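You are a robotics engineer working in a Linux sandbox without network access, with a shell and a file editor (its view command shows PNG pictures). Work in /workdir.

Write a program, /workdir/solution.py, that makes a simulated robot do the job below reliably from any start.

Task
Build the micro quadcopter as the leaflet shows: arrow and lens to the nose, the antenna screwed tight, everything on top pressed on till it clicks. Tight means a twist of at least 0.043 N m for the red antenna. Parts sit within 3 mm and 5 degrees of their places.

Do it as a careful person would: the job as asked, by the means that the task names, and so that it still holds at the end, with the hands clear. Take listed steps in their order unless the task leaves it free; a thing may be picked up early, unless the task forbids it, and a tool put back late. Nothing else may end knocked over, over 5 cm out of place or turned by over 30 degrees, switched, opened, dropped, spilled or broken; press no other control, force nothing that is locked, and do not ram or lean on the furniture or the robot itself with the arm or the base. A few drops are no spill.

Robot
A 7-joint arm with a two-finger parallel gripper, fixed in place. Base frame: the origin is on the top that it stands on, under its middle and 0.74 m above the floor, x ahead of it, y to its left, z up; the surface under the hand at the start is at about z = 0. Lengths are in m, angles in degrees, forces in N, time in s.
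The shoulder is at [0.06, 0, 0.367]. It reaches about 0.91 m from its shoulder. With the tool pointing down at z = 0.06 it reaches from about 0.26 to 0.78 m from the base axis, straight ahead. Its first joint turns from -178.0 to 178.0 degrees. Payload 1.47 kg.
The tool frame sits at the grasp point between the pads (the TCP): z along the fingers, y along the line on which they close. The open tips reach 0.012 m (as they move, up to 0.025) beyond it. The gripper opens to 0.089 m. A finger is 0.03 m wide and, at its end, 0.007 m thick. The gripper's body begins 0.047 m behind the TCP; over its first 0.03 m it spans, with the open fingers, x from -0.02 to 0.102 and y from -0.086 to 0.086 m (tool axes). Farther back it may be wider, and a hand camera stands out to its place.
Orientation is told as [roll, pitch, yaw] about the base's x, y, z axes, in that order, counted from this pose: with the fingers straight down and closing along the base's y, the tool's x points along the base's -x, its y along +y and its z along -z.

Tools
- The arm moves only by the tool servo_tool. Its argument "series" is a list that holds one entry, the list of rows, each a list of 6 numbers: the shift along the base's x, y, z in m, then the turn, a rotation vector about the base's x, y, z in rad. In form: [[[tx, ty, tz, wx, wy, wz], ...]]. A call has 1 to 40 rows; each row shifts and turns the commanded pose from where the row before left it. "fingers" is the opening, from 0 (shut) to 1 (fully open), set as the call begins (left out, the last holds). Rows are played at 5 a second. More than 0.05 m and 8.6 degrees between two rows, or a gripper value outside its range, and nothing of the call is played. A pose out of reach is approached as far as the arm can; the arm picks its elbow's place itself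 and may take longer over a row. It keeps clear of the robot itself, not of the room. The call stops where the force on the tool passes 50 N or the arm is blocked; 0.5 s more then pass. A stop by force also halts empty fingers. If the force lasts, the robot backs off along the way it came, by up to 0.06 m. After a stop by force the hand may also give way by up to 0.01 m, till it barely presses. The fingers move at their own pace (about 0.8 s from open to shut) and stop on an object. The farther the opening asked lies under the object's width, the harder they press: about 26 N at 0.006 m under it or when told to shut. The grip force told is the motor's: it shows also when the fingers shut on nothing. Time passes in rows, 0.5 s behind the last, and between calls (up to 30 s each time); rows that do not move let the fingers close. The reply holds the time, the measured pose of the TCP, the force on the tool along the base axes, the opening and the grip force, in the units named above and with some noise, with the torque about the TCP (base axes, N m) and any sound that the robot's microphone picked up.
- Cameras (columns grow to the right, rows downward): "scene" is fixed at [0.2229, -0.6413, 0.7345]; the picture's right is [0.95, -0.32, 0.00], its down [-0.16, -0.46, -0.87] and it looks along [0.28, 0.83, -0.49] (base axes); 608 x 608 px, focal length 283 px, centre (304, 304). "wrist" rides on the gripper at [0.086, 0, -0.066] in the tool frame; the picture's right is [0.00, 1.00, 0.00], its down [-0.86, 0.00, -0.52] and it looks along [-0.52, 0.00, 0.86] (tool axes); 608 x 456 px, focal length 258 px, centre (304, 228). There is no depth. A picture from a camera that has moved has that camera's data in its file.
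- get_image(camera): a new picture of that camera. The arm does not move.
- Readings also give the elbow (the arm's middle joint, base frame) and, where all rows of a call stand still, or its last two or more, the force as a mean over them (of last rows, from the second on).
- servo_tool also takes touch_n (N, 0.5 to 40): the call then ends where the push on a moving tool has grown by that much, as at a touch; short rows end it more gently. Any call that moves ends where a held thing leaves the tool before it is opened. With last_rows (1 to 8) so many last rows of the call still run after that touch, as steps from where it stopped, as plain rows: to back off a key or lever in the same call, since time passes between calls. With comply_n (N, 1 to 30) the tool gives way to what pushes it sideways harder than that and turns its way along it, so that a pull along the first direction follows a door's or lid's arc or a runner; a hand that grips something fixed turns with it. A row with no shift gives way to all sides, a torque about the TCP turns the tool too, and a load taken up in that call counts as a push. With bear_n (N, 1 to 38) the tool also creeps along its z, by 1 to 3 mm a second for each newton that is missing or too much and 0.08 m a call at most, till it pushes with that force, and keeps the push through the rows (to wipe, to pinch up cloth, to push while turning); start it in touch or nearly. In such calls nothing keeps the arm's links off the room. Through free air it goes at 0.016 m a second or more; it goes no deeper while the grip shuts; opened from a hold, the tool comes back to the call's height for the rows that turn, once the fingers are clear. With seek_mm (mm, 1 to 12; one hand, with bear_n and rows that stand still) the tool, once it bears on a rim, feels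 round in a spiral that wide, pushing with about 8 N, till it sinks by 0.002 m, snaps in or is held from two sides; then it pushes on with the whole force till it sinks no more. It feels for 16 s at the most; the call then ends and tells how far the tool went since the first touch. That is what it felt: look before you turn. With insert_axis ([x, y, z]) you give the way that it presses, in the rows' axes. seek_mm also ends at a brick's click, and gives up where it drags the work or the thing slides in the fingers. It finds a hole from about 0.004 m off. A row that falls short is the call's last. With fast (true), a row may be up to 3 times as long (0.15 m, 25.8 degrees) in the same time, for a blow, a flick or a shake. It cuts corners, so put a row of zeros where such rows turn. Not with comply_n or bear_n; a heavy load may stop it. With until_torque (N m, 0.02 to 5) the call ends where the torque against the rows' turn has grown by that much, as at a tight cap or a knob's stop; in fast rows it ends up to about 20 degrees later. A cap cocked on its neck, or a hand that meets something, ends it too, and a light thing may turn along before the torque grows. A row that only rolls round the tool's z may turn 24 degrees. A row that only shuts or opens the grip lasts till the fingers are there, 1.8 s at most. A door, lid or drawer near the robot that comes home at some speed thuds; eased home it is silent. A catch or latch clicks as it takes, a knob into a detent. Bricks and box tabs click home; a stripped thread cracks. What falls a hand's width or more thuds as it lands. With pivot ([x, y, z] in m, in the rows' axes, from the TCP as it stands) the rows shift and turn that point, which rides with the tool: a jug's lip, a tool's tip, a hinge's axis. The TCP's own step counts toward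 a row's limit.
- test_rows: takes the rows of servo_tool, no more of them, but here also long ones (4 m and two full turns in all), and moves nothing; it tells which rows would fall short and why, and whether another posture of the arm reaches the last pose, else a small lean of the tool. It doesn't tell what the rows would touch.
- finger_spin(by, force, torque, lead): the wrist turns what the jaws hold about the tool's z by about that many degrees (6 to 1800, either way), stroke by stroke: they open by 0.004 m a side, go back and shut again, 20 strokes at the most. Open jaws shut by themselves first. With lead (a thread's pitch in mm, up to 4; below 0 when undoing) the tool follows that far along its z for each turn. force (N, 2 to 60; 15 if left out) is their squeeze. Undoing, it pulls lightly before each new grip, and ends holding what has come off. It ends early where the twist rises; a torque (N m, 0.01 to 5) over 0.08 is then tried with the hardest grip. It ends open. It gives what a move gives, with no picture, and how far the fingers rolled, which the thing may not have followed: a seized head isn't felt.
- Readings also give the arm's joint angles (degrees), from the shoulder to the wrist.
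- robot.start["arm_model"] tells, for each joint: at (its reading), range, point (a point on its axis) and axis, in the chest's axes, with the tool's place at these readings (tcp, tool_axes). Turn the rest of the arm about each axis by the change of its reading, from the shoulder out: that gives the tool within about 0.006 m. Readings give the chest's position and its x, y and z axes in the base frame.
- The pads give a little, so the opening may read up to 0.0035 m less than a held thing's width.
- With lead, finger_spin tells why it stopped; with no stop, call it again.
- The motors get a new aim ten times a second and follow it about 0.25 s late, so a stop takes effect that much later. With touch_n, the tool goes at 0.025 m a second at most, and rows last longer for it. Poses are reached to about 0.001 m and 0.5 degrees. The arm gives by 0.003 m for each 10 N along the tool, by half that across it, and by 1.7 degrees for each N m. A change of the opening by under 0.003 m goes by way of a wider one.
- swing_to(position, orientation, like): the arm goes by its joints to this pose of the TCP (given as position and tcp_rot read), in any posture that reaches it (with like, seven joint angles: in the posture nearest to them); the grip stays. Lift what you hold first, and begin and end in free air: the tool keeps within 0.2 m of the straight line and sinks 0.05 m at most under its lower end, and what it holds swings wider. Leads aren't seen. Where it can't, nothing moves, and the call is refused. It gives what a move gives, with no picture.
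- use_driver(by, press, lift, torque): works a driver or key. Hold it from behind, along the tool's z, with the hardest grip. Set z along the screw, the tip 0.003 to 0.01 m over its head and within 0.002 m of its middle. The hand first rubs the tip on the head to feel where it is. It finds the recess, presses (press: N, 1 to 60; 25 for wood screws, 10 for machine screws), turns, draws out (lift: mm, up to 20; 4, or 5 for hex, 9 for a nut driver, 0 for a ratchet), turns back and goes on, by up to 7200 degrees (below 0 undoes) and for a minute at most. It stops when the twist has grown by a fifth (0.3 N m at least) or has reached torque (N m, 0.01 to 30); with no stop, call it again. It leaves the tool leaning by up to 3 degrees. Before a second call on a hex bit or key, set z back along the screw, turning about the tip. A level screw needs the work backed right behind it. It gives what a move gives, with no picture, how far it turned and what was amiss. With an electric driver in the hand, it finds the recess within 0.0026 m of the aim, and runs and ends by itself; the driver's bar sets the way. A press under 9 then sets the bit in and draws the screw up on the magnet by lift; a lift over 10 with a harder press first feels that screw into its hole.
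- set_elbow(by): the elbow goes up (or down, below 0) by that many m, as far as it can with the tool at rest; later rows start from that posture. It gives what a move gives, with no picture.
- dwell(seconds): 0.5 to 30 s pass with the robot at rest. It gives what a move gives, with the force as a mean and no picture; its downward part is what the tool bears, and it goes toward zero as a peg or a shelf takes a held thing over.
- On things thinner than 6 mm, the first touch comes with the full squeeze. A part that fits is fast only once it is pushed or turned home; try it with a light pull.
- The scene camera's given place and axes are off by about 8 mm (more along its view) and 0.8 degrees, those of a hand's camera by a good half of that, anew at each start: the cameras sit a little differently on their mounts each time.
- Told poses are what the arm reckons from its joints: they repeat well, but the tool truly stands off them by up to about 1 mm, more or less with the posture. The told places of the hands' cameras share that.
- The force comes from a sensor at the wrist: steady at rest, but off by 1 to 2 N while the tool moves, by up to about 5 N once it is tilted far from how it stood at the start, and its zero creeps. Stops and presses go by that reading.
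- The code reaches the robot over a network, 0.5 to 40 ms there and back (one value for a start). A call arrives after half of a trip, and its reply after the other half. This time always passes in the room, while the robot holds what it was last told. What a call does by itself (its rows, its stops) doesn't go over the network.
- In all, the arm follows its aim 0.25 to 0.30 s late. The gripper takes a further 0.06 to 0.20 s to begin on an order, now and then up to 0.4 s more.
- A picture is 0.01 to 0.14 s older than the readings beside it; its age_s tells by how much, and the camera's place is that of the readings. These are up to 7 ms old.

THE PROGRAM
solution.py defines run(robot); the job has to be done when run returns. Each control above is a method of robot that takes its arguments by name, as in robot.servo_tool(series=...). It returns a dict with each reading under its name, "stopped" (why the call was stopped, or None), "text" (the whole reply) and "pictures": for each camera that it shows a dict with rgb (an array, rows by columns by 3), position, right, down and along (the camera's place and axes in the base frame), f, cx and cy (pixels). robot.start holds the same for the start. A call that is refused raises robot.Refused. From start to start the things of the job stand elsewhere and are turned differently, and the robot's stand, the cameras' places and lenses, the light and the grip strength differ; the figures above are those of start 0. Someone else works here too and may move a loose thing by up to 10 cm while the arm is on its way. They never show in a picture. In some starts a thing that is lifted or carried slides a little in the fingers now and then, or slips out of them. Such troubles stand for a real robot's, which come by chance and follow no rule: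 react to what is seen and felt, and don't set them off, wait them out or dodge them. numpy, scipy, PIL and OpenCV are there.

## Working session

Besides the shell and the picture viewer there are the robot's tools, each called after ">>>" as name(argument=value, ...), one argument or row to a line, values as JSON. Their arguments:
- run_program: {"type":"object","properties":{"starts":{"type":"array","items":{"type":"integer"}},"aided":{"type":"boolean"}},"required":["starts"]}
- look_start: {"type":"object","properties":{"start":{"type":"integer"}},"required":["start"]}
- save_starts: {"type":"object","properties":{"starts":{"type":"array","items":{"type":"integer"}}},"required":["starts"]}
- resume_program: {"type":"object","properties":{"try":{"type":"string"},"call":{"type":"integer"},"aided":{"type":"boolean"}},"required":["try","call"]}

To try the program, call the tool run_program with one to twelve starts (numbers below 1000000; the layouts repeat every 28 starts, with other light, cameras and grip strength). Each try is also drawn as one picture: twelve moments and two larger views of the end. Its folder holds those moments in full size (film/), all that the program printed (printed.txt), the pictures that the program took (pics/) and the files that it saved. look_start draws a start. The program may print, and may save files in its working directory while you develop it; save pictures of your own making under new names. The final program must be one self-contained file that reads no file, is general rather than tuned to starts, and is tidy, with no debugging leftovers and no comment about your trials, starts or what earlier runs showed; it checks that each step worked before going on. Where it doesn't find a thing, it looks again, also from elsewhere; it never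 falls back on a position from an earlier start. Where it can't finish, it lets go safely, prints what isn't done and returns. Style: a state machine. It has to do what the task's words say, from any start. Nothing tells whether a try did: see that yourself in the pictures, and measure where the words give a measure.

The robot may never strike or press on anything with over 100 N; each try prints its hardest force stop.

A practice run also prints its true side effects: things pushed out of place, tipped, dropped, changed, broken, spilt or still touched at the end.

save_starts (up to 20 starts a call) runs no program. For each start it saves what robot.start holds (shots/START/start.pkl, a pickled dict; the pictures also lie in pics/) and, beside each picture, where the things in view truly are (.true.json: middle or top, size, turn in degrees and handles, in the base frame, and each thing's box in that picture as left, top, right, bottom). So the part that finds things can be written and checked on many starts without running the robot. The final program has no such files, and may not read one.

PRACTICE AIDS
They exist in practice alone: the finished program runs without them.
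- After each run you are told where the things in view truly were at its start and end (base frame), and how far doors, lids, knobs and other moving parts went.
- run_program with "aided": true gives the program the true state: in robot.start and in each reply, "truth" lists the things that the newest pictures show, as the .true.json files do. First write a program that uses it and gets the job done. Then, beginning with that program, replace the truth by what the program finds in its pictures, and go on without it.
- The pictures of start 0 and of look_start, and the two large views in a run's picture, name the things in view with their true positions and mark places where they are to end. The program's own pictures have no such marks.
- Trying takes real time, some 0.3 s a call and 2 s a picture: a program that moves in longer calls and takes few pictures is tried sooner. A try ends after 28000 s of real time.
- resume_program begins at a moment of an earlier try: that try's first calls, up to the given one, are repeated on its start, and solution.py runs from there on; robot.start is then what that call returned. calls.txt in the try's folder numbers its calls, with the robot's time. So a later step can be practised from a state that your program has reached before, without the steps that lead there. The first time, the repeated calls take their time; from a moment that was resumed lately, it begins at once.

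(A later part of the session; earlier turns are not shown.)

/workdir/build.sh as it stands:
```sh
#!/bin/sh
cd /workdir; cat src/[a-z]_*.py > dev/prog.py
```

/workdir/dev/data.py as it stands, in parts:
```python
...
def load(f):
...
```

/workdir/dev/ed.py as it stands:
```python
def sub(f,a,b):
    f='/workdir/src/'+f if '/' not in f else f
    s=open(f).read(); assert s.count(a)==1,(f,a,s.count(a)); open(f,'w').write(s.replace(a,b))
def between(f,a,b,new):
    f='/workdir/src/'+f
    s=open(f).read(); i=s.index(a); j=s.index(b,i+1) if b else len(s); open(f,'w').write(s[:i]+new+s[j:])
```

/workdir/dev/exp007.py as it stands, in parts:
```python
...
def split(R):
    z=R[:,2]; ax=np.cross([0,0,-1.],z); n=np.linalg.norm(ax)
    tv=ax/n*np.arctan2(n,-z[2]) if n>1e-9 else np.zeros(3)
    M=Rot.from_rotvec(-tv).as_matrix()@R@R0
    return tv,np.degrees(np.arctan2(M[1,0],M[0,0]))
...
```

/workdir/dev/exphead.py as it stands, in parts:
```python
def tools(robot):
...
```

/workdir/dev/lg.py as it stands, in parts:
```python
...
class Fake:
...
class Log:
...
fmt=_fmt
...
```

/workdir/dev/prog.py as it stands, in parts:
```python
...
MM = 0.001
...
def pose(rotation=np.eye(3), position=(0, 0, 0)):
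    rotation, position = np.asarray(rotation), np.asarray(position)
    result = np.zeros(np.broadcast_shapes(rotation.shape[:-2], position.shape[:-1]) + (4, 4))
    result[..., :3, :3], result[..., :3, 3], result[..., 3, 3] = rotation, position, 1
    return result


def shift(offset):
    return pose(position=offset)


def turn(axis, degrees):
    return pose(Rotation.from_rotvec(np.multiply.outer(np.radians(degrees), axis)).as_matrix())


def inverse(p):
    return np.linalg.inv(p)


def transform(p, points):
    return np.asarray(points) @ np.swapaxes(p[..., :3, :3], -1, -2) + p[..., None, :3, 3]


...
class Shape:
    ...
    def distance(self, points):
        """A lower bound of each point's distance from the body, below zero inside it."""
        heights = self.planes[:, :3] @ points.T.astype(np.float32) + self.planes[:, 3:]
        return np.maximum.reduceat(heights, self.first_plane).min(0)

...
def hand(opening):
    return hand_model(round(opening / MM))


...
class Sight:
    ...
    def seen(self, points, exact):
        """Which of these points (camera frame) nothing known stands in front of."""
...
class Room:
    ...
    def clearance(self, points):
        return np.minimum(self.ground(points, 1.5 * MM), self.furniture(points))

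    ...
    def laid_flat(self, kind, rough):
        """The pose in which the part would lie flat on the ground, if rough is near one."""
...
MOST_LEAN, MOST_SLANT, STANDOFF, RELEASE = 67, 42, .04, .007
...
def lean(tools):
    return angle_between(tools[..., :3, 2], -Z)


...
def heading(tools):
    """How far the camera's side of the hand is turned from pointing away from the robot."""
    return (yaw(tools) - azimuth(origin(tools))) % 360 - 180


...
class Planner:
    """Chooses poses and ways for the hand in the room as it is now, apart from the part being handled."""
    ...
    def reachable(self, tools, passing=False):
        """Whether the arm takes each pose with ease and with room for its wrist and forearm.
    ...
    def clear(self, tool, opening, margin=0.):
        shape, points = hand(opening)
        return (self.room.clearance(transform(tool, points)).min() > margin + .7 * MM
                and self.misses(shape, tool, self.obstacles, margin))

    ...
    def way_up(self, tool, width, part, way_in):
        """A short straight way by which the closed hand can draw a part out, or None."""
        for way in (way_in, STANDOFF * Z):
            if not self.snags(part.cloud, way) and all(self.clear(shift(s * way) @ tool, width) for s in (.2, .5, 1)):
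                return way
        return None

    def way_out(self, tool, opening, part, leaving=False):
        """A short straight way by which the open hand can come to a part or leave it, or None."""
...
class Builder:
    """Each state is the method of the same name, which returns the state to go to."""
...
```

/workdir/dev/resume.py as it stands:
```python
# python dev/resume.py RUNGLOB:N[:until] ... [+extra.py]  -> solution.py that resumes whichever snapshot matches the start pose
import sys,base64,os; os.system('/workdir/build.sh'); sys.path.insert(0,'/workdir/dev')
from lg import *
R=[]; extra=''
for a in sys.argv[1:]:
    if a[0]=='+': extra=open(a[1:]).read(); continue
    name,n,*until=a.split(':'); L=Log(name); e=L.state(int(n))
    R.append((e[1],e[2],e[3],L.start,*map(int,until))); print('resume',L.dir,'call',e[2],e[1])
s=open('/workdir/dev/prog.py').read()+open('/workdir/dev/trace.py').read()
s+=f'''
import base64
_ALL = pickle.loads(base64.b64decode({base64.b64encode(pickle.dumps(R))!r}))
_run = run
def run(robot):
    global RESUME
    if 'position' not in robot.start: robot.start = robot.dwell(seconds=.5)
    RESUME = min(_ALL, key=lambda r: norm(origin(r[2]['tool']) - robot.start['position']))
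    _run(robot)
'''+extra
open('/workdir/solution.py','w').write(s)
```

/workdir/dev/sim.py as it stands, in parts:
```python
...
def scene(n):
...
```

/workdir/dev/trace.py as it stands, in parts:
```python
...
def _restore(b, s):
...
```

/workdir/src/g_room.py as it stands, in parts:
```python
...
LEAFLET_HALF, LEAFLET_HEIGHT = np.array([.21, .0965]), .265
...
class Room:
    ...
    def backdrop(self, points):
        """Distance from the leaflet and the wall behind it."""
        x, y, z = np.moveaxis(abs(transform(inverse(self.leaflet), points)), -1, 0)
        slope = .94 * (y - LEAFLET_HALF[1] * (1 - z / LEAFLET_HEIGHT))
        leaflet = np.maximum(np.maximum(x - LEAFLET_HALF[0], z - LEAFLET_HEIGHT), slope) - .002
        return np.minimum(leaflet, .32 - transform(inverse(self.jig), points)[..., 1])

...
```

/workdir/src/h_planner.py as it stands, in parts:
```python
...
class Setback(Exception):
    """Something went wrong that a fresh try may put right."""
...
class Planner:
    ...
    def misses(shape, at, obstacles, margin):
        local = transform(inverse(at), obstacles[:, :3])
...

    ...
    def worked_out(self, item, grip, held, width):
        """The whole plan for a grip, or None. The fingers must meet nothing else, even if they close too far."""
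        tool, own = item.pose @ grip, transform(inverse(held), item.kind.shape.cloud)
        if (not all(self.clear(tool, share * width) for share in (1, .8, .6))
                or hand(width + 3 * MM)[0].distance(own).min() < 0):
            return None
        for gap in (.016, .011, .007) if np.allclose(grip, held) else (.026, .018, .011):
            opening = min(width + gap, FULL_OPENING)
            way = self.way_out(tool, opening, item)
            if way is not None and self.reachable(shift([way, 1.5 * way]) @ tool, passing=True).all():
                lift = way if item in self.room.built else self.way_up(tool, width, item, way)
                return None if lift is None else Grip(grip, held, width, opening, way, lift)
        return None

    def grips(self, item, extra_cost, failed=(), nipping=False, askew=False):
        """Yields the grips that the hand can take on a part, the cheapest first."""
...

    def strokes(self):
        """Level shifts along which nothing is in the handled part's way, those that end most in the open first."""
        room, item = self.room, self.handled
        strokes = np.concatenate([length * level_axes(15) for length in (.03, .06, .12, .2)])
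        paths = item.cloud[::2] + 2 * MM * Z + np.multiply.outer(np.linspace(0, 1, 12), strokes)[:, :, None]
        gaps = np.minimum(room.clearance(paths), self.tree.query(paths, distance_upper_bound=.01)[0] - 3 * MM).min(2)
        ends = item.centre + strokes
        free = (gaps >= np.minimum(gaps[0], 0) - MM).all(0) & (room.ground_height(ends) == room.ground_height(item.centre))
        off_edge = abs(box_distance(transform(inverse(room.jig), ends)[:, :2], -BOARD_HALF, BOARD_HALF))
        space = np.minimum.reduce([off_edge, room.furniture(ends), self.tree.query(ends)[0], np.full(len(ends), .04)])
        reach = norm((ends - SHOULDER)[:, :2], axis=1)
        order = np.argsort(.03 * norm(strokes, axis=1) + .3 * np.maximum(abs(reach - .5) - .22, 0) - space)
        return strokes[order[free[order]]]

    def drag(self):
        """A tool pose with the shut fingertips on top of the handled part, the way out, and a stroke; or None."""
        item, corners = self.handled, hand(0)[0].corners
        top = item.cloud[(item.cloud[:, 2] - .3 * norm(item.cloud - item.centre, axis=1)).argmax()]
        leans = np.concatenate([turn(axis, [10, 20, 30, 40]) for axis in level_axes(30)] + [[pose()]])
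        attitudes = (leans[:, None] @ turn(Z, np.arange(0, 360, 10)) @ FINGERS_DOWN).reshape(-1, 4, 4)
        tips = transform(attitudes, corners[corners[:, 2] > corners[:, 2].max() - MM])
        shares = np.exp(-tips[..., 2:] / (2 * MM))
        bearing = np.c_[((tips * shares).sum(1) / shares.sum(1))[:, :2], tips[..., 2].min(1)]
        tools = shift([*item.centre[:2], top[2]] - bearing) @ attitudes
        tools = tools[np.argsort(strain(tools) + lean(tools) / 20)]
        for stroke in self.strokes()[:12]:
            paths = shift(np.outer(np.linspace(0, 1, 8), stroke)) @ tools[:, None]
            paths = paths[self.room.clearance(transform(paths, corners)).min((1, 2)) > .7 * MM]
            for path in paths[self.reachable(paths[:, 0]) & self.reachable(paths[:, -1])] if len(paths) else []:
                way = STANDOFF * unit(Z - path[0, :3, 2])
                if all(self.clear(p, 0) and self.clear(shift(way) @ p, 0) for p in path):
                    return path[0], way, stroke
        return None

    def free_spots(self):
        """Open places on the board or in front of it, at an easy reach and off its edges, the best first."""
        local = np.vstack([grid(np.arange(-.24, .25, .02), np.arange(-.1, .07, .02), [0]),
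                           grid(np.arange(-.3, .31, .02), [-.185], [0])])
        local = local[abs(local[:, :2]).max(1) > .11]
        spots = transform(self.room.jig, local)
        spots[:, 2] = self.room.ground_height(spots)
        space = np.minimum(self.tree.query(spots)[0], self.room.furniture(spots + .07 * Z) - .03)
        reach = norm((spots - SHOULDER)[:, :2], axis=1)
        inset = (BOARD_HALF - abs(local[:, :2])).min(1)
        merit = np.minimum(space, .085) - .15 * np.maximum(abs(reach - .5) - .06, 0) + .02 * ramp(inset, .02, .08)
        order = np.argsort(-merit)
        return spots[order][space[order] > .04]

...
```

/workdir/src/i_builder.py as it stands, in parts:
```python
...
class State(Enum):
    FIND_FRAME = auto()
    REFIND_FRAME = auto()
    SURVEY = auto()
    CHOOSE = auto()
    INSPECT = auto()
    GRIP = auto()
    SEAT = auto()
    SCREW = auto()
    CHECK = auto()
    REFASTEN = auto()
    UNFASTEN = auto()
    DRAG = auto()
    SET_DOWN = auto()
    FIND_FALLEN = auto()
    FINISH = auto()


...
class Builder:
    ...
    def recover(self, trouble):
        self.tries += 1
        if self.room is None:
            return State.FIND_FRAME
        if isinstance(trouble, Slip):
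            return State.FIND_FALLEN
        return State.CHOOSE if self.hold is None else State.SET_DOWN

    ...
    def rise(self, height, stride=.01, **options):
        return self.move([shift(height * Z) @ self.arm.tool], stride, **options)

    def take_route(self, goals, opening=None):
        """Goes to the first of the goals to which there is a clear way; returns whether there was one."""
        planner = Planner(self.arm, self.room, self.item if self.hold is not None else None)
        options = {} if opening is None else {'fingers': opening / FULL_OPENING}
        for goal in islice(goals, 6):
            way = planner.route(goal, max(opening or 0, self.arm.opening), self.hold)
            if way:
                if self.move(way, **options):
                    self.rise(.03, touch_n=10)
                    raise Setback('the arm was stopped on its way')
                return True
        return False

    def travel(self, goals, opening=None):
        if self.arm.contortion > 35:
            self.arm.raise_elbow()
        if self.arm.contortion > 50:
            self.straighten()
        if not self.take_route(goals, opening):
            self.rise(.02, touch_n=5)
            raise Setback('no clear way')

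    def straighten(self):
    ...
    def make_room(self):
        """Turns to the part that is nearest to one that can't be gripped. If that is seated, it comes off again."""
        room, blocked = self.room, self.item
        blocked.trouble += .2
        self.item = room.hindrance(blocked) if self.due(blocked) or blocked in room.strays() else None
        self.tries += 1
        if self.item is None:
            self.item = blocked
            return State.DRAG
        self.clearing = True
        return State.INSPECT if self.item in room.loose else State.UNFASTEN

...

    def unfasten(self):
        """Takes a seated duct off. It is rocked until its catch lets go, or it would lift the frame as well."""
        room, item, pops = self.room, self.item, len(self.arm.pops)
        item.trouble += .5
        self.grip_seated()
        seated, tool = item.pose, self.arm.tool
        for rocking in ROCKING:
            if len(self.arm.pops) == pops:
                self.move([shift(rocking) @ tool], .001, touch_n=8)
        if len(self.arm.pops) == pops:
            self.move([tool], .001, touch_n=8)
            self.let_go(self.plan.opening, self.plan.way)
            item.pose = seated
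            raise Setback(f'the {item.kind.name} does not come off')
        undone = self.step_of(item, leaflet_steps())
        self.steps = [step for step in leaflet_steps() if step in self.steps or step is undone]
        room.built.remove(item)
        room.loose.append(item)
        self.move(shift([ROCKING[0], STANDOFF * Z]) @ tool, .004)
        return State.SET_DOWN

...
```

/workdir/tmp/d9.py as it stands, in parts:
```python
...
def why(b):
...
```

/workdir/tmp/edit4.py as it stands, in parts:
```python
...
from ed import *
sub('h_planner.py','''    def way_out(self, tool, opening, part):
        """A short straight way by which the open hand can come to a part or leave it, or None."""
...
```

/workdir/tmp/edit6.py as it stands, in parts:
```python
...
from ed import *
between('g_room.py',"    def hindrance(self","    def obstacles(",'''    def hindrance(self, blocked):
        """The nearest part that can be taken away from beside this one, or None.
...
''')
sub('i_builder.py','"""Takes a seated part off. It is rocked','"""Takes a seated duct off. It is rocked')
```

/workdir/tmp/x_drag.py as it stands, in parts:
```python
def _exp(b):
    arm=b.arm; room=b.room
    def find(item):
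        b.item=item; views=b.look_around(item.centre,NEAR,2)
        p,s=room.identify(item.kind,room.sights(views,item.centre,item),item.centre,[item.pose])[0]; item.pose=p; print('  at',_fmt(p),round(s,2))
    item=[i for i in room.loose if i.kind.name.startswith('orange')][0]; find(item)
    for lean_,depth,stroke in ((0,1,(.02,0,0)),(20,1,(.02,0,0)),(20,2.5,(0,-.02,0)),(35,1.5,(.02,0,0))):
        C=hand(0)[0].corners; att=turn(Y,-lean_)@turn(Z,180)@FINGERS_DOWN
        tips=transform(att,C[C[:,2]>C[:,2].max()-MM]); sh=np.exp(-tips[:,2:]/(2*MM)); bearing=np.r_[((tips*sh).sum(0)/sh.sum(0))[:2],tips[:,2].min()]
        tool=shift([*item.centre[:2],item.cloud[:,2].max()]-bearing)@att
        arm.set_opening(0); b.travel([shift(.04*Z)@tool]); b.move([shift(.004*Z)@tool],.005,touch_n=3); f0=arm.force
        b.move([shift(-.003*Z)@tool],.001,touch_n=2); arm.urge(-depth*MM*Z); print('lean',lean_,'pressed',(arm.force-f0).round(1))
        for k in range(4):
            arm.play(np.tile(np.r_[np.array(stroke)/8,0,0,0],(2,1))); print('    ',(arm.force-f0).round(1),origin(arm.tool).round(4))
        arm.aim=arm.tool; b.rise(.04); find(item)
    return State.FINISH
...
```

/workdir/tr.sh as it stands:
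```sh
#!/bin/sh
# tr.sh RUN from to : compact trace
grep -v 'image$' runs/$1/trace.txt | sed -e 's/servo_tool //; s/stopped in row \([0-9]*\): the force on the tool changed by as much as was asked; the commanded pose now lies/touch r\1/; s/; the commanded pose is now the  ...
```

>>> resume_program(
  try="032_start84",
  call=620,
)

```text
start 84: the program ran to its end; ended at 1115 s after 98 calls; force stops 0; side effects: none; picture: runs/033_start84/film.png
truly, at the start (base frame, m): green flight controller middle [0.553, 0.336, 0.025], turned 11.0 degrees; blue camera middle [0.252, 0.206, 0.028], turned -8.0 degrees; yellow cover middle [0.614, 0.215, 0.031], turned -27.0 degrees; slim purple battery middle [0.611, 0.116, 0.01], turned 100.0 degrees; red antenna middle [0.21, 0.232, 0.048], turned -66.0 degrees; white duct middle [0.187, 0.154, 0.029], turned 162.0 degrees; white duct middle [0.115, 0.376, 0.029], turned -124.0 degrees; white duct middle [0.427, 0.156, 0.029], turned -147.0 degrees; white duct middle [0.478, 0.384, 0.029], turned 168.0 degrees; orange propeller middle [0.272, 0.107, 0.007], turned -138.0 degrees; orange propeller middle [0.717, 0.339, 0.007], turned -179.0 degrees; green propeller middle [0.348, 0.107, 0.007], turned -30.0 degrees; green propeller middle [0.633, 0.389, 0.025], turned 159.0 degrees; quadcopter leaflet middle [0.403, 0.542, 0.133], turned -2.0 degrees; carbon frame middle [0.375, 0.28, 0.042], turned 0.0 degrees; blue jig board middle [0.375, 0.28, 0.017], turned 0.0 degrees
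truly, at the end (base frame, m): blue camera middle [0.376, 0.229, 0.047], turned 0.0 degrees; yellow cover middle [0.376, 0.28, 0.05], turned 0.0 degrees; slim purple battery middle [0.376, 0.28, 0.066], turned 0.0 degrees; red antenna middle [0.376, 0.327, 0.072], turned 153.0 degrees; white duct middle [0.426, 0.322, 0.048], turned 120.0 degrees; white duct middle [0.326, 0.322, 0.048], turned 120.0 degrees; white duct middle [0.426, 0.238, 0.048], turned 0.0 degrees; white duct middle [0.326, 0.238, 0.048], turned -120.0 degrees; orange propeller middle [0.272, 0.107, 0.007], turned -138.0 degrees; orange propeller middle [0.326, 0.238, 0.058], turned 180.0 degrees; green propeller middle [0.326, 0.322, 0.058], turned 1.0 degrees; green propeller middle [0.617, 0.428, 0.006], turned -164.0 degrees; carbon frame middle [0.376, 0.28, 0.042], turned 0.0 degrees; blue jig board middle [0.375, 0.28, 0.017], turned 0.0 degrees; quadcopter leaflet middle [0.403, 0.542, 0.133], turned -2.0 degrees
  at (271.5,106.7,0.1) tilt 0.0 yaw 42.1 0.75
DRAG: no clear way
  at (271.4,106.8,0.1) tilt 0.0 yaw 42.1 0.73
INSPECT: no clear way
  at (271.2,106.7,0.1) tilt 0.0 yaw -137.9 0.74
INSPECT: no clear way
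  at (271.5,106.6,0.1) tilt 0.0 yaw 42.0 0.73
INSPECT: no clear way
  at (271.3,106.8,0.8) tilt 0.6 yaw -138.0 0.76
INSPECT: no clear way
  at (271.4,106.7,0.1) tilt 0.0 yaw 42.1 0.73
INSPECT: no clear way
  at (271.3,106.6,0.1) tilt 0.0 yaw -137.8 0.73
INSPECT: no clear way
  at (271.5,106.7,0.1) tilt 0.0 yaw 42.1 0.72
INSPECT: no clear way
  at (271.3,106.7,0.8) tilt 0.5 yaw -138.0 0.74
INSPECT: no clear way
  at (271.3,106.6,0.1) tilt 0.0 yaw 42.0 0.74
INSPECT: no clear way
  at (271.4,106.8,0.8) tilt 0.7 yaw -137.9 0.74
INSPECT: no clear way
  at (271.4,106.7,0.1) tilt 0.0 yaw -138.1 0.73
INSPECT: no clear way
Not done: green propeller, orange propeller.
clock 1115.3 calls 718 cpu 17 rss 167
```

```bash
cd /workdir && grep -E '^== ' runs/031_start84/trace.txt | head -3; sed -i "s/item=\[i for i in room.loose if i.kind.name.startswith('orange')\]\[0\]/item=min(room.loose,key=lambda i:norm(i.centre-(.633,.389,.02)))/; s/(0,1,(.02,0,0)),(20,1,(.02,0,0)),(20,2.5,(0,-.02,0)),(35,1.5,(.02,0,0))/(0,1,(0,-.02,0)),(20,1,(-.02,0,0)),(20,2.5,(0,-.02,0)),(35,1.5,(-.02,0,0))/" tmp/x_drag.py; n=$(grep -E '^== choose' runs/031_start84/trace.txt | head -1 | sed 's/.*#\([0-9]*\).*/\1/'); echo $n; python dev/resume.py 031_start84:$n +tmp/x_drag.py
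```

```text
== find_frame #0 t=0 tries=0 built=0 
== choose #28 t=32.5 tries=0 built=0 
== inspect #28 t=32.5 tries=0 built=0 flight controller (552.0,335.4,18.0) tilt 0.0 yaw 10.5 score 0.60
28
resume /workdir/runs/031_start84 call 28 inspect
```

>>> resume_program(
  try="031_start84",
  call=28,
)

```text
start 84: the program ran to its end; ended at 139 s after 78 calls; force stops 0; side effects: none; picture: runs/034_start84/film.png
truly, at the start (base frame, m): green flight controller middle [0.553, 0.336, 0.025], turned 11.0 degrees; blue camera middle [0.252, 0.206, 0.028], turned -8.0 degrees; yellow cover middle [0.614, 0.215, 0.031], turned -27.0 degrees; slim purple battery middle [0.611, 0.116, 0.01], turned 100.0 degrees; red antenna middle [0.21, 0.232, 0.048], turned -66.0 degrees; white duct middle [0.187, 0.154, 0.029], turned 162.0 degrees; white duct middle [0.115, 0.376, 0.029], turned -124.0 degrees; white duct middle [0.427, 0.156, 0.029], turned -147.0 degrees; white duct middle [0.478, 0.384, 0.029], turned 168.0 degrees; orange propeller middle [0.272, 0.107, 0.007], turned -138.0 degrees; orange propeller middle [0.717, 0.339, 0.007], turned -179.0 degrees; green propeller middle [0.348, 0.107, 0.007], turned -30.0 degrees; green propeller middle [0.633, 0.389, 0.025], turned 159.0 degrees; quadcopter leaflet middle [0.403, 0.542, 0.133], turned -2.0 degrees; carbon frame middle [0.375, 0.28, 0.042], turned 0.0 degrees; blue jig board middle [0.375, 0.28, 0.017], turned 0.0 degrees
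truly, at the end (base frame, m): green flight controller middle [0.553, 0.336, 0.025], turned 11.0 degrees; blue camera middle [0.252, 0.206, 0.028], turned -8.0 degrees; yellow cover middle [0.614, 0.215, 0.031], turned -27.0 degrees; slim purple battery middle [0.611, 0.116, 0.01], turned 100.0 degrees; red antenna middle [0.21, 0.232, 0.048], turned -66.0 degrees; white duct middle [0.187, 0.154, 0.029], turned 162.0 degrees; white duct middle [0.115, 0.376, 0.029], turned -124.0 degrees; white duct middle [0.427, 0.156, 0.029], turned -147.0 degrees; white duct middle [0.478, 0.384, 0.029], turned 168.0 degrees; orange propeller middle [0.272, 0.107, 0.007], turned -138.0 degrees; orange propeller middle [0.717, 0.339, 0.007], turned -179.0 degrees; green propeller middle [0.348, 0.107, 0.007], turned -30.0 degrees; green propeller middle [0.624, 0.368, 0.025], turned 158.0 degrees; carbon frame middle [0.375, 0.28, 0.042], turned 0.0 degrees; quadcopter leaflet middle [0.403, 0.542, 0.133], turned -2.0 degrees; blue jig board middle [0.375, 0.28, 0.017], turned 0.0 degrees
  at (632.3,388.4,18.1) tilt 0.0 yaw 159.0 0.74
lean 0 pressed [-0.6 -0.1  1.8]
     [-0.2  1.   3.8] [0.6323 0.3848 0.056 ]
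     [-1.   0.9  5.7] [0.6324 0.3804 0.0569]
     [-2.6 -0.7  5.5] [0.6318 0.3736 0.0564]
     [-0.4 -0.6  1.1] [0.6324 0.368  0.0537]
  at (630.0,382.9,23.8) tilt 90.0 yaw -8.6 0.58
lean 20 pressed [-0.4 -0.8  1.9]
     [ 0.2 -1.1  0.6] [0.6293 0.3766 0.056 ]
     [-0.4 -0.3 -0.2] [0.6246 0.3761 0.0566]
     [0.2 0.  0.2] [0.6192 0.3762 0.0565]
     [-0.2  0.1 -0.2] [0.6147 0.377  0.0561]
  at (629.7,382.8,23.8) tilt 90.0 yaw -7.6 0.59
lean 20 pressed [-0.4  0.2  5.6]
     [0.4 2.  5.4] [0.6348 0.3733 0.0571]
     [-0.1  0.7  5.6] [0.635  0.3678 0.0574]
     [ 0.2 -1.6  4.2] [0.6352 0.36   0.055 ]
     [-0.1  0.1 -0.1] [0.6349 0.3565 0.0547]
  at (629.9,369.3,31.1) tilt 157.9 yaw 159.2 0.75
lean 35 pressed [ 0.1 -0.6  1.7]
     [ 0.2 -1.   2.3] [0.6222 0.3677 0.0601]
     [ 0.2 -0.5  0.3] [0.6164 0.3676 0.0588]
     [ 0.8 -0.2  0. ] [0.6124 0.3676 0.0588]
     [ 0.5 -0.4 -0.1] [0.6076 0.3677 0.0593]
  at (621.5,369.0,31.1) tilt 157.8 yaw -21.8 0.78
Not done: flight controller, camera, cover, battery, antenna, duct, duct, duct, duct, orange propeller, green propeller, green propeller, orange propeller.
clock 139.3 calls 106 cpu 4 rss 167
```

```bash
cd /workdir && cp -r src tmp/src_drag && python - <<'E'
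import sys; sys.path.insert(0,'dev')
from ed import *
sub('g_room.py',"z - LEAFLET_HEIGHT), slope) - .002","z - LEAFLET_HEIGHT), slope) - .004")
between('h_planner.py','    def strokes(self):','    def free_spots(self):','')
sub('i_builder.py','''    DRAG = auto()
''','')
sub('i_builder.py','''        self.tries += 1
        if self.item is None:
            self.item = blocked
            return State.DRAG
''','''        if self.item is None:
            raise Setback(f'there is no grip on the {blocked.kind.name}')
        self.tries += 1
''')
between('i_builder.py','    def drag(self):','    def unfasten(self):','')
sub('i_builder.py','for goal in islice(goals, 6):','for goal in goals:')
sub('i_builder.py','''        if not self.take_route(goals, opening):
            self.rise(.02, touch_n=5)
            raise Setback('no clear way')
''','''        goals = list(islice(goals, 6))
        if not self.take_route(goals, opening):
            self.rise(.03, touch_n=5)
            if not self.take_route(goals, opening):
                raise Setback('no clear way')
''')
E
./mk.sh; diff -r tmp/src_031 src -x b_models.py; export OMP_NUM_THREADS=1 OPENBLAS_NUM_THREADS=1; (python tmp/t7.py 21 1 10 17 > tmp/o1.txt &) ; python tmp/t7.py 19 2 25 27 4; sleep 5; cat tmp/o1.txt
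```

```text
diff -r -x b_models.py tmp/src_031/g_room.py src/g_room.py
44a45
>         self.board_shape = Shape(painted('board', prism(grid([-1, 1], [-1, 1]) * BOARD_HALF, 0, BOARD_TOP) / MM))
62c63
<         leaflet = np.maximum(np.maximum(x - LEAFLET_HALF[0], z - LEAFLET_HEIGHT), slope) - .006
---
>         leaflet = np.maximum(np.maximum(x - LEAFLET_HALF[0], z - LEAFLET_HEIGHT), slope) - .004
76a78,82
>     def screens(self, point, but=None):
>         """The bodies that may hide what lies at this point."""
>         near = [(shape, at) for shape, at in self.bodies(but) if norm(origin(at) - point) < .12]
>         return near if self.ground_height(point) else near + [(self.board_shape, self.jig @ shift(-NEST_TOP * Z))]
> 
89c95
<                 if self.on_build(item.centre[None])[0] or any(ring.encircles(item) for ring in self.loose)]
---
>                 if self.on_build(item.centre) or any(ring.encircles(item) for ring in self.loose)]
180c186,187
<             yield floor + height * Z, cv2.GaussianBlur(colour, (0, 0), size) - cv2.GaussianBlur(colour, (0, 0), 2.5 * size)
---
>             amid, around = (cv2.GaussianBlur(colour, (0, 0), blur) for blur in (size, 2.5 * size))
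>             yield floor + height * Z, amid - around
212c219
<         return (abs(transform(inverse(self.frame), points))[..., :2] < (.085, .08)).all(-1)
---
>         return (abs((points - origin(self.frame)) @ self.frame[:3, :2]) < (.085, .08)).all(-1)
217c224,225
<         return .15 * ramp(np.where(self.on_build(origin(poses @ shift(shape.middle))), -gap, abs(gap)), .001, .005)
---
>         off = np.where(self.on_build(origin(poses @ shift(shape.middle))), -gap, abs(gap))
>         return .15 * ramp(off, .001, .005) + .3 * ramp(-gap, .006, .02)
221,222c229,230
<         cloud = transform(at, shape.cloud)
<         if not self.on_build(cloud.mean(0)[None])[0]:
---
>         cloud, centre = transform(at, shape.cloud), origin(at @ shift(shape.middle))
>         if not self.on_build(centre):
224c232
<         if any(item.kind.shape is shape and apart(item.pose, at)[0] < .006 for item in self.built):
---
>         if any(item.kind.shape is shape and norm(item.centre - centre) < .008 for item in self.built):
250d257
<         hiding = [(shape, at) for shape, at in self.bodies(but) if norm(origin(at) - point) < .12]
252c259
<         return [Sight(v, hiding=hiding) for v in sorted(views, key=lambda v: norm(origin(v.camera) - point))]
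---
>         return [Sight(v, self.screens(point, but)) for v in sorted(views, key=lambda v: norm(origin(v.camera) - point))]
322c329
<         shape, hiding = item.kind.shape, self.bodies(but=item)[1:]
---
>         shape, hiding = item.kind.shape, self.screens(item.centre, but=item)
diff -r -x b_models.py tmp/src_031/h_planner.py src/h_planner.py
273c273,274
<         tools = shift(target) @ attitudes.reshape(-1, 4, 4) @ shift(-origin(mount @ shift(distance * Z)))
---
>         backs = shift(-origin(mount @ shift(np.outer([1, 1.35], distance * Z))))
>         tools = (shift(target) @ attitudes.reshape(-1, 1, 4, 4) @ backs).reshape(-1, 4, 4)
275c276
<         costs = strain(tools) + 2 * ramp(angle_between(eyes - target, Z), 35, 60)
---
>         costs = strain(tools) + np.resize([0, 1], len(tools)) + 2 * ramp(angle_between(eyes - target, Z), 35, 60)
280,283c281,283
<         for shape, at in self.room.bodies(but=self.handled)[1:] if self.handled else []:
<             if norm(origin(at) - target) < .1:
<                 costs += [3 * (shape.cast(eye, transform(inverse(at), marks) - eye)[1] < 1).mean()
<                           for eye in transform(inverse(at), eyes)]
---
>         for shape, at in self.room.screens(target, but=self.handled) if self.handled else []:
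>             costs += [3 * (shape.cast(eye, transform(inverse(at), marks) - eye)[1] < 1).mean()
>                       for eye in transform(inverse(at), eyes)]
diff -r -x b_models.py tmp/src_031/i_builder.py src/i_builder.py
113c113
<         for goal in islice(goals, 6):
---
>         for goal in goals:
126a127
>         goals = list(islice(goals, 6))
128,129c129,131
<             self.rise(.02, touch_n=5)
<             raise Setback('no clear way')
---
>             self.rise(.03, touch_n=5)
>             if not self.take_route(goals, opening):
>                 raise Setback('no clear way')
152c154
<         self.jolted |= self.room.on_build(item.centre[None])[0]
---
>         self.jolted |= self.room.on_build(item.centre)
19
   flight r0.56 tilt31: [w32+16 lean37 slant9 head10] 1.2s
   cover r0.85 tilt29: [w62+16 lean20 slant49 head-1] down lean49 tilt0 drop0 ->0 [w38+16 lean0 slant0 head44] 0.8s
   orange r0.60 tilt34: [w11+11 lean39 slant9 head-85] 0.5s
2
   antenn r0.39 tilt92: [w17+16 lean32 slant59 head-46] down lean59 tilt0 drop0 ->0 [w17+16 lean0 slant0 head6] 1.4s
   green  r0.42 tilt0: [w11+16 lean39 slant40 head27] 0.5s
25
   flight r0.82 tilt180: [w32+16 lean10 slant170 head-7] down lean9 tilt180 drop0 ->180 [w32+16 lean50 slant130 head-85] down lean64 tilt65 drop0 ->0 [w32+16 lean0 slant0 head64] 5.9s
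   duct r0.39 tilt0: [w58+16 lean29 slant29 head13] 0.8s
   green  r0.85 tilt0: [w11+16 lean30 slant30 head-133] 0.8s
27
   cover r0.64 tilt38: [w38+16 lean28 slant9 head-87] 0.5s
   antenn r0.40 tilt0: [w17+16 lean9 slant9 head-1] down lean9 tilt0 drop0 ->0 [w17+16 lean0 slant0 head-3] 1.6s
   duct r0.50 tilt31: [w58+16 lean31 slant0 head13] 0.8s
   orange r0.56 tilt92: [w11+16 lean14 slant89 head-19] down lean64 tilt25 drop0 ->0 [w11+16 lean0 slant0 head-13] 0.8s
4
   flight r0.88 tilt0: NOGRIP 1.5s
   cover r0.84 tilt30: [w62+26 lean21 slant52 head-117] SKEW down lean45 tilt4 drop0 ->0 [w38+16 lean0 slant0 head-32] 1.3s
   batter r0.81 tilt180: [w57+16 lean9 slant170 head-9] down lean29 tilt140 drop0 ->90 [w57+16 lean0 slant89 head-142] down lean64 tilt25 drop0 ->0 [w16+16 lean0 slant0 head-32] 1.4s
21
   camera r0.86 tilt180: [w18+16 lean29 slant150 head5] down lean19 tilt130 drop0 ->90 [w18+16 lean50 slant40 head-46] down lean19 tilt20 drop0 ->0 [w18+16 lean0 slant0 head-46] 1.3s
   duct r0.52 tilt32: [w58+16 lean32 slant0 head-2] 0.8s
   orange r0.88 tilt0: [w11+16 lean30 slant30 head-11] 0.5s
   orange r0.86 tilt0: [w11+16 lean29 slant29 head44] 0.4s
1
   green  r0.55 tilt47: [w11+16 lean37 slant9 head70] 0.5s
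10
   flight r0.58 tilt32: [w32+16 lean26 slant20 head22] 0.9s
   batter r0.83 tilt180: [w57+16 lean10 slant170 head-20] down lean29 tilt140 drop0 ->90 [w57+16 lean60 slant30 head60] 1.0s
   orange r0.65 tilt89: [w11+16 lean6 slant90 head-3] down lean50 tilt40 drop0 ->0 [w11+16 lean0 slant0 head-27] 0.9s
17
   cover r0.58 tilt47: [w38+7 lean45 slant9 head52] 0.5s
   batter r0.74 tilt90: [w57+16 lean10 slant80 head-82] down lean50 tilt30 drop0 ->0 [w16+16 lean0 slant0 head47] 0.8s
   orange r0.67 tilt158: [w11+7 lean8 slant160 head-15] down lean14 tilt175 drop0 ->179 [w49+16 lean49 slant130 head-73] down lean9 tilt120 drop0 ->89 [w11+16 lean4 slant90 head-3] down lean50 tilt40 drop0 ->0 [w11+16 lean0 slant0 head-32] 2.2s
```

```bash
cd /workdir && ./tr.sh 031_start88 25 60 150 | grep -v set_elbow | head -30; cat > tmp/h9.py <<'E'
import sys; sys.path.insert(0,'/workdir/dev'); sys.path.insert(0,'/workdir/tmp')
from sim import *
import d9
arm,room=scene(4); it=[i for i in room.loose if i.kind.name.startswith('flight')][0]
class B: 
    item=it
    def planner(s): return Planner(arm,room,it)
d9.why(B())
E
python tmp/h9.py
```

```text
  #27 t=32.5 33 {fingers: 1.0} p=[0.428,0.2673,0.1286] rot=[-0.2,0.4,89.8] F=[-0.1,0.2,-0.1] w=0.0888 g=0.1 j=[51,18,-14,132,8,31,121]
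  discover 13.9s missing 0 frame (427.1,280.9,26.0) tilt 0.0 yaw -0.1
     flight controller (778.1,354.5,13.8) tilt 180.0 yaw -124.5 0.52
     camera (645.1,319.6,22.2) tilt 2.1 yaw -141.9 0.76
     cover (689.6,427.8,16.5) tilt 32.4 yaw -68.8 0.57
     battery (766.4,159.7,19.3) tilt 180.0 yaw -177.2 0.70
     antenna (242.9,237.3,18.0) tilt 0.0 yaw -93.2 0.69
     duct (228.9,298.2,18.0) tilt 0.0 yaw 70.7 0.82
     duct (234.6,178.0,18.0) tilt 0.0 yaw 49.7 0.75
     duct (324.3,114.7,8.7) tilt 19.5 yaw 7.1 0.74
     duct (530.1,83.8,-0.0) tilt 0.0 yaw 59.8 0.52
     orange propeller (393.9,385.5,18.1) tilt 0.0 yaw -135.9 0.86
     orange propeller (655.4,150.2,18.1) tilt 0.0 yaw 79.2 0.80
     green propeller (247.8,103.9,0.1) tilt 0.0 yaw 82.9 0.65
     green propeller (442.6,118.1,0.1) tilt 0.0 yaw 110.7 0.59
== choose #28 t=32.5 tries=0 built=0 
== inspect #28 t=32.5 tries=0 built=0 flight controller (778.1,354.5,13.8) tilt 180.0 yaw -124.5 score 0.52
  #30 t=56.1 20 {fingers: 1.0} p=[0.7524,0.3396,0.0886] rot=[-9.3,17.9,178.5] F=[-0.4,0.1,0.5] w=0.0888 g=0.0 j=[23,68,5,58,-7,35,29]
  #33 t=61.0 21 {fingers: 1.0} p=[0.7516,0.3431,0.089] rot=[19.4,3.9,-74.5] F=[-0.3,0.1,0.1] w=0.0888 g=0.0 j=[14,71,22,56,-30,38,-65]
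== grip #34 t=61.0 tries=0 built=0 flight controller (778.8,354.3,2.6) tilt 0.3 yaw 55.5 score 0.62
  grip_for 1.8s direct=False w=32.6 open=48.6 lean=30 slant=30 heading=29 at=[-2.3  0.  28. ]
  #35 t=64.8 1 {fingers: 0.547} p=[0.7516,0.3431,0.0889] rot=[19.4,4.0,-74.5] F=[-0.1,0.2,0.1] w=0.0488 g=0.0 j=[14,71,22,56,-30,38,-65]
  #37 t=68.6 15 p=[0.7766,0.3521,0.0703] rot=[-0.4,30.0,-124.7] F=[-0.4,0.0,-0.3] w=0.0488 g=0.0 j=[11,80,27,46,-11,33,-36]
  confirm True (778.8,354.2,2.5) tilt 0.8 yaw 55.6
  #40 t=70.9 8 {touch_n: 4} p=[0.776,0.3522,0.0305] rot=[-0.8,29.8,-124.8] F=[-0.4,0.3,-0.1] w=0.0488 g=0.0 j=[14,88,28,37,-11,34,-38]
  #41 t=71.7 1 {touch_n: 4} p=[0.7774,0.3524,0.0305] rot=[-0.8,29.8,-124.9] F=[-0.4,0.0,-0.1] w=0.0488 g=0.0 j=[14,88,28,36,-11,35,-38]
  #42 t=73.3 1 {fingers: 0.0} p=[0.7774,0.3524,0.0317] rot=[-0.6,30.0,-124.8] F=[0.3,0.9,2.4] w=0.0327 g=26.0 j=[14,88,28,37,-11,34,-38]
  #43 t=74.9 5 p=[0.7771,0.3521,0.0697] rot=[-0.6,29.9,-124.8] F=[-0.5,0.2,-0.7] w=0.0327 g=26.4 j=[12,80,27,46,-11,33,-36]
  hold moved 0.58 turned 0.3 score 0.30 part (778.1,353.6,40.6) tilt 1.0 yaw 55.4
== set_down #44 t=74.9 tries=0 built=0 flight controller (778.8,354.2,2.5) tilt 0.8 yaw 55.6 score 0.62
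flight controller (776.3,354.0,0.0) tilt 0.0 yaw 55.9
0.032600000000000004 lean ok 1092 corners 182 ik 6 reach 6 passing 6 clear 178 way 178 way&ik 6 way&pass 6 way&reach 6
     lean 20 head 120 [  33.   92.  -13.   19.   -5.   61. -110.] False False False err 0.045
     lean 10 head 120 [  29.   92.   -5.   16.   -3.   66. -115.] False False False err 0.061
     lean 0 head 120 [  26.   92.   -0.   15.    0.   72. -120.] False False False err 0.077
     lean 30 head 120 [  18.   94.   11.    9.    9.   92. -127.] False False False err 0.143
     lean 40 head 120 [  15.   95.   13.    8.   11.   98. -128.] False False False err 0.168
     lean 50 head 120 [  12.   96.   16.    6.   13.  103. -128.] False False False err 0.192
     lean 60 head 120 [  10.   98.   19.    5.   14.  108. -128.] False False False err 0.214
     lean 30 head -150 [ 20.  85.  11.  38.  13.  33. 133.] True True True err 0.0
     lean 20 head -151 [ 22.  88.   8.  29.   4.  47. 143.] False False False err 0.021
     lean 10 head -151 [ 25.  91.   3.  18.   2.  61. 148.] False False False err 0.048
     lean 0 head -150 [ 26.  92.  -0.  15.   0.  72. 150.] False False False err 0.076
     lean 40 head -151 [ 33.  93.  -7.   5.  -5. 109. 153.] False False False err 0.211
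     lean 50 head -151 [ 34.  94.  -9.   4.  -6. 115. 153.] False False False err 0.239
     lean 60 head -151 [ 35.  95. -11.   3.  -6. 120. 152.] False False False err 0.265
     lean 40 head -60 [15. 95. 13.  8. 11. 98. 52.] False False False err 0.168
     lean 30 head -60 [18. 94. 11.  9.  9. 92. 53.] False False False err 0.143
     lean 20 head -61 [21. 93.  8. 11.  6. 85. 55.] False False False err 0.118
     lean 10 head -61 [24. 92.  4. 13.  3. 79. 57.] False False False err 0.094
     lean 0 head -60 [26. 92. -0. 15.  0. 72. 60.] False False False err 0.077
     lean 50 head -61 [ 45.  91. -29.  33. -25.  50.  98.] False False False err 0.027
     lean 0 head 30 [ 26.  92.  -0.  15.   0.  72. -30.] False False False err 0.077
     lean 10 head 29 [ 25.  91.   3.  18.   2.  61. -32.] False False False err 0.049
     lean 20 head 29 [ 22.  88.   8.  29.   4.  47. -37.] False False False err 0.021
     lean 30 head 30 [ 20.  86.  10.  38.  13.  33. -47.] True True True err 0.0
     lean 40 head 30 [ 13.  81.  21.  54.  21.  17. -63.] True True True err 0.0
     lean 50 head 30 [  4.  83.  37.  60.  28.   7. -85.] True True True err 0.0
     lean 60 head 30 [  -6.   93.   57.   63.   29.    2. -106.] False False False err 0.0
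0.032600000000000004 lean ok 546 corners 91 ik 0 reach 0 passing 0 clear 87 way 87 way&ik 0 way&pass 0 way&reach 0
     lean 20 head 120 [  32.   92.  -12.   19.   -6.   61. -110.] False False False err 0.049
     lean 10 head 121 [  28.   92.   -5.   16.   -3.   66. -116.] False False False err 0.065
     lean 0 head 120 [  26.   92.   -0.   14.    0.   72. -120.] False False False err 0.081
     lean 30 head 120 [  17.   94.   11.    9.    9.   92. -127.] False False False err 0.148
     lean 40 head 120 [  15.   95.   13.    8.   11.   98. -128.] False False False err 0.173
     lean 50 head 121 [  12.   96.   16.    6.   13.  104. -128.] False False False err 0.197
     lean 60 head 121 [  10.   97.   18.    5.   14.  108. -128.] False False False err 0.219
     lean 40 head -60 [15. 95. 13.  8. 11. 98. 52.] False False False err 0.173
     lean 30 head -60 [17. 94. 11.  9.  9. 92. 53.] False False False err 0.148
     lean 20 head -60 [20. 93.  8. 11.  6. 86. 54.] False False False err 0.123
     lean 10 head -60 [23. 92.  4. 13.  3. 79. 57.] False False False err 0.099
     lean 0 head -60 [26. 92. -0. 14.  0. 72. 60.] False False False err 0.081
     lean 50 head -60 [ 44.  91. -29.  33. -24.  50.  97.] False False False err 0.029
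0.032600000000000004 lean ok 546 corners 91 ik 0 reach 0 passing 0 clear 87 way 87 way&ik 0 way&pass 0 way&reach 0
     lean 20 head 119 [  33.   92.  -13.   19.   -5.   61. -109.] False False False err 0.042
     lean 10 head 119 [  30.   92.   -5.   17.   -3.   66. -115.] False False False err 0.057
     lean 0 head 119 [  27.   92.   -0.   15.    0.   72. -119.] False False False err 0.072
     lean 30 head 119 [  18.   94.   11.   10.    9.   92. -126.] False False False err 0.139
     lean 40 head 119 [  15.   95.   14.    8.   11.   98. -127.] False False False err 0.164
     lean 50 head 120 [  13.   96.   16.    7.   13.  103. -128.] False False False err 0.187
     lean 60 head 120 [  10.   98.   19.    5.   15.  108. -128.] False False False err 0.209
     lean 40 head -61 [15. 95. 14.  8. 11. 98. 53.] False False False err 0.164
     lean 30 head -61 [18. 94. 11. 10.  9. 92. 54.] False False False err 0.139
     lean 20 head -61 [21. 93.  8. 11.  6. 85. 55.] False False False err 0.113
     lean 10 head -61 [24. 92.  4. 13.  3. 78. 58.] False False False err 0.09
     lean 0 head -61 [27. 92. -0. 15.  0. 72. 61.] False False False err 0.072
     lean 50 head -62 [ 46.  91. -29.  33. -25.  51.  98.] False False False err 0.025
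0.032600000000000004 lean ok 546 corners 91 ik 5 reach 5 passing 6 clear 91 way 91 way&ik 5 way&pass 6 way&reach 5
     lean 30 head -150 [ 19.  81.  11.  46.  14.  30. 131.] True True True err 0.0
     lean 20 head -150 [ 21.  83.   9.  38.   3.  43. 142.] False False False err 0.018
     lean 10 head -150 [ 24.  91.   4.  19.   2.  61. 147.] False False False err 0.041
     lean 0 head -150 [ 26.  92.  -0.  15.   0.  72. 150.] False False False err 0.069
     lean 40 head -150 [ 32.  93.  -7.   6.  -5. 109. 153.] False False False err 0.204
     lean 50 head -150 [ 34.  94.  -9.   4.  -6. 115. 153.] False False False err 0.233
     lean 60 head -151 [ 35.  95. -11.   3.  -6. 120. 152.] False False False err 0.258
     lean 0 head 30 [ 26.  92.  -0.  15.   0.  72. -30.] False False False err 0.069
     lean 10 head 30 [ 24.  91.   4.  19.   2.  61. -33.] False False False err 0.041
     lean 20 head 30 [ 20.  81.   9.  43.   3.  39. -38.] False False False err 0.02
     lean 30 head 30 [ 19.  82.  11.  45.  14.  30. -49.] True True True err 0.0
     lean 40 head 30 [ 12.  79.  22.  58.  22.  15. -65.] True True True err 0.0
     lean 50 head 30 [  2.  82.  38.  64.  30.   6. -87.] False True False err 0.0
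     lean 60 head 30 [  -8.   92.   58.   66.   31.    1. -109.] False False False err 0.0
0.032600000000000004 lean ok 546 corners 91 ik 2 reach 2 passing 3 clear 91 way 91 way&ik 2 way&pass 3 way&reach 2
     lean 30 head -151 [ 21.  94.  12.  23.   9.  40. 136.] False False False err 0.001
     lean 20 head -151 [ 22.  89.   8.  27.   3.  47. 144.] False False False err 0.027
     lean 10 head -151 [ 25.  92.   3.  17.   2.  61. 148.] False False False err 0.056
     lean 0 head -151 [ 27.  92.  -0.  14.   0.  72. 151.] False False False err 0.084
     lean 40 head -151 [ 33.  93.  -7.   5.  -5. 109. 153.] False False False err 0.218
     lean 50 head -151 [ 34.  94.  -9.   4.  -5. 115. 153.] False False False err 0.246
     lean 60 head -151 [ 36.  95. -11.   2.  -6. 120. 152.] False False False err 0.271
     lean 0 head 29 [ 27.  92.  -0.  14.   0.  72. -29.] False False False err 0.084
     lean 10 head 29 [ 25.  92.   3.  17.   2.  61. -32.] False False False err 0.056
     lean 20 head 29 [ 22.  89.   8.  27.   3.  47. -36.] False False False err 0.028
     lean 30 head 29 [ 21.  94.  13.  23.   9.  40. -44.] False False False err 0.001
     lean 40 head 29 [ 15.  83.  20.  49.  20.  19. -61.] True True True err 0.0
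     lean 50 head 30 [  6.  85.  36.  56.  27.   9. -82.] True True True err 0.0
     lean 60 head 30 [  -4.   93.   56.   60.   28.    3. -103.] False False False err 0.0
```

```bash
cd /workdir && cat > tmp/h9.py <<'E'
import sys; sys.path.insert(0,'/workdir/dev'); sys.path.insert(0,'/workdir/tmp')
from sim import *
arm,room=scene(4); it=[i for i in room.loose if i.kind.name.startswith('flight')][0]
P=Planner(arm,room,it)
for pinch in it.kind.pinches:
    T=it.pose@pinch.tools; k=(lean(T)<MOST_LEAN)&(room.clearance(transform(T,hand(pinch.width)[0].corners)).min(1)>.7*MM); T,G=T[k],pinch.tools[k]; k=P.reachable(T)
    for t,g in zip(T[k],G[k]):
        own=transform(inverse(g),it.kind.shape.cloud); way=P.way_out(t,pinch.width+.016,it)
        print(int(lean(t)),int(heading(t)),[P.clear(t,s*pinch.width) for s in (1,.8,.6)],hand(pinch.width+3*MM)[0].distance(own).min().round(4),way, way is not None and P.reachable(shift([way,1.5*way])@t,True), P.way_up(t,pinch.width,it,way))
E
python tmp/h9.py; python - <<'E'
import json
for t in json.load(open('/workdir/shots/4/pics/000_scene.true.json'))['things'][:1]: print(t)
E
```

```text
29 -150 [np.True_, np.True_, np.False_] 0.0016 [-0.    0.    0.04] [ True  True] [-0.    0.    0.04]
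29 -150 [np.True_, np.False_, np.False_] 0.0016 [-0.    0.    0.04] [ True  True] [-0.    0.    0.04]
29 29 [np.True_, np.True_, np.False_] 0.0016 [-0.    0.    0.04] [ True  True] [-0.    0.    0.04]
29 29 [np.True_, np.False_, np.False_] 0.0016 [-0.    0.    0.04] [ True  True] [-0.    0.    0.04]
39 29 [np.True_, np.False_, np.False_] 0.0016 [-0.    0.    0.04] [ True  True] [-0.    0.    0.04]
49 29 [np.True_, np.False_, np.False_] 0.0016 [-0.    0.    0.04] [ True  True] [-0.    0.    0.04]
29 -150 [np.True_, np.True_, np.False_] 0.0016 [-0.    0.    0.04] [ True  True] [-0.    0.    0.04]
29 -150 [np.True_, np.False_, np.False_] 0.0016 [-0.    0.    0.04] [ True  True] [-0.    0.    0.04]
29 29 [np.True_, np.True_, np.False_] 0.0016 [-0.    0.    0.04] [ True  True] [-0.    0.    0.04]
29 29 [np.True_, np.False_, np.False_] 0.0016 [-0.    0.    0.04] [ True  True] [-0.    0.    0.04]
39 30 [np.True_, np.False_, np.False_] 0.0016 [-0.    0.    0.04] [ True  True] [-0.    0.    0.04]
39 29 [np.True_, np.False_, np.False_] 0.0016 [-0.    0.    0.04] [ True  True] [-0.    0.    0.04]
49 29 [np.True_, np.False_, np.False_] 0.0016 [-0.    0.    0.04] [ True  True] [-0.    0.    0.04]
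{'name': 'green flight controller', 'centre': [0.776, 0.355, 0.007], 'size': [0.033, 0.033, 0.013], 'yaw': 56.0, 'tilt': 0, 'foot_top_z': [0.0, 0.014], 'box': [427, 151, 453, 176]}
```

```bash
cd /workdir && python - <<'E'
import sys; sys.path.insert(0,'dev')
from ed import *
sub('h_planner.py','''        if (not all(self.clear(tool, share * width) for share in (1, .8, .6))
                or hand(width + 3 * MM)[0].distance(own).min() < 0):
            return None
''','''        if not (self.clear(tool, width) and hand(width + 3 * MM)[0].distance(own).min() >= 0
                and all(self.misses(hand(share * width)[0], tool, self.obstacles, 0) for share in (.8, .6))):
            return None
''')
sub('h_planner.py','The fingers must meet nothing else, even if they close too far.','The fingers must meet no other part, even if they close too far.')
E
./build.sh; cat > tmp/k1.py <<'E'
import sys; sys.path.insert(0,'/workdir/dev')
from lg import *
from lg import _restore
rng=np.random.default_rng(0)
for name in sys.argv[1:]:
    L=Log(name); seen=set()
    for e in L.states:
        if e[1]!='grip' or e[3]['item'] is None: continue
        b=Builder(Fake(L.start)); _restore(b,e[3]); it=b.item; key=(it.kind.name,tuple((it.centre*100).round()))
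        if key in seen: continue
        seen.add(key); p0=it.pose; counts=[]
        for k in range(2):
            c=it.centre; q=shift(np.r_[rng.normal(0,.001,2),0])@shift(c)@turn(Z,rng.normal(0,1.5))@shift(-c)@p0
            fl=b.room.laid_flat(it.kind,q); it.pose=fl if fl is not None else shift(-.0007*Z)@q
            P=b.planner(); counts.append(len(list(islice(P.grips(it,moving_cost),12))))
        if min(counts)<12: print(name,int(name.split('start')[1])%28,'#%d'%e[2],it.kind.name,fmt(p0),counts,flush=True)
E
export OMP_NUM_THREADS=1 OPENBLAS_NUM_THREADS=1; (python tmp/k1.py $(ls runs | grep '^022_') > tmp/o1.txt 2>&1 &) ; python tmp/k1.py $(ls runs | grep '^031_'); sleep 20; cat tmp/o1.txt
```

```text
031_start76 20 #426 green propeller (664.2,228.6,5.7) tilt 91.8 yaw -89.8 [2, 2]
031_start77 21 #388 orange propeller (786.3,349.3,0.1) tilt 0.0 yaw 103.7 [5, 8]
031_start84 0 #619 green propeller (603.5,455.4,-33.5) tilt 87.5 yaw -96.4 [0, 0]
031_start84 0 #647 green propeller (611.1,448.4,-26.9) tilt 68.6 yaw -50.1 [0, 0]
031_start84 0 #673 green propeller (324.9,321.1,59.1) tilt 177.1 yaw 0.5 [0, 0]
031_start84 0 #709 green propeller (325.2,321.2,59.3) tilt 178.6 yaw 0.4 [0, 0]
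031_start88 4 #148 cover (690.7,430.7,7.6) tilt 29.9 yaw -75.7 [0, 0]
022_start60 4 #34 flight controller (776.7,354.5,1.9) tilt 0.5 yaw 55.6 [11, 12]
022_start60 4 #118 cover (688.1,430.6,5.6) tilt 29.4 yaw -74.6 [0, 0]
022_start60 4 #142 cover (688.9,426.0,11.8) tilt 34.1 yaw 60.8 [0, 0]
022_start60 4 #575 orange propeller (461.7,332.4,30.2) tilt 49.0 yaw 81.6 [0, 0]
022_start61 5 #406 orange propeller (725.4,236.5,-1.2) tilt 1.9 yaw -81.7 [6, 3]
022_start62 6 #389 orange propeller (825.9,295.3,0.1) tilt 0.0 yaw 90.4 [9, 9]
022_start66 10 #451 orange propeller (408.7,225.7,48.9) tilt 69.5 yaw 97.2 [0, 0]
022_start74 18 #34 green propeller (293.8,283.9,18.1) tilt 0.0 yaw -92.8 [12, 8]
022_start74 18 #125 cover (681.4,404.8,10.0) tilt 23.4 yaw -89.1 [0, 0]
```

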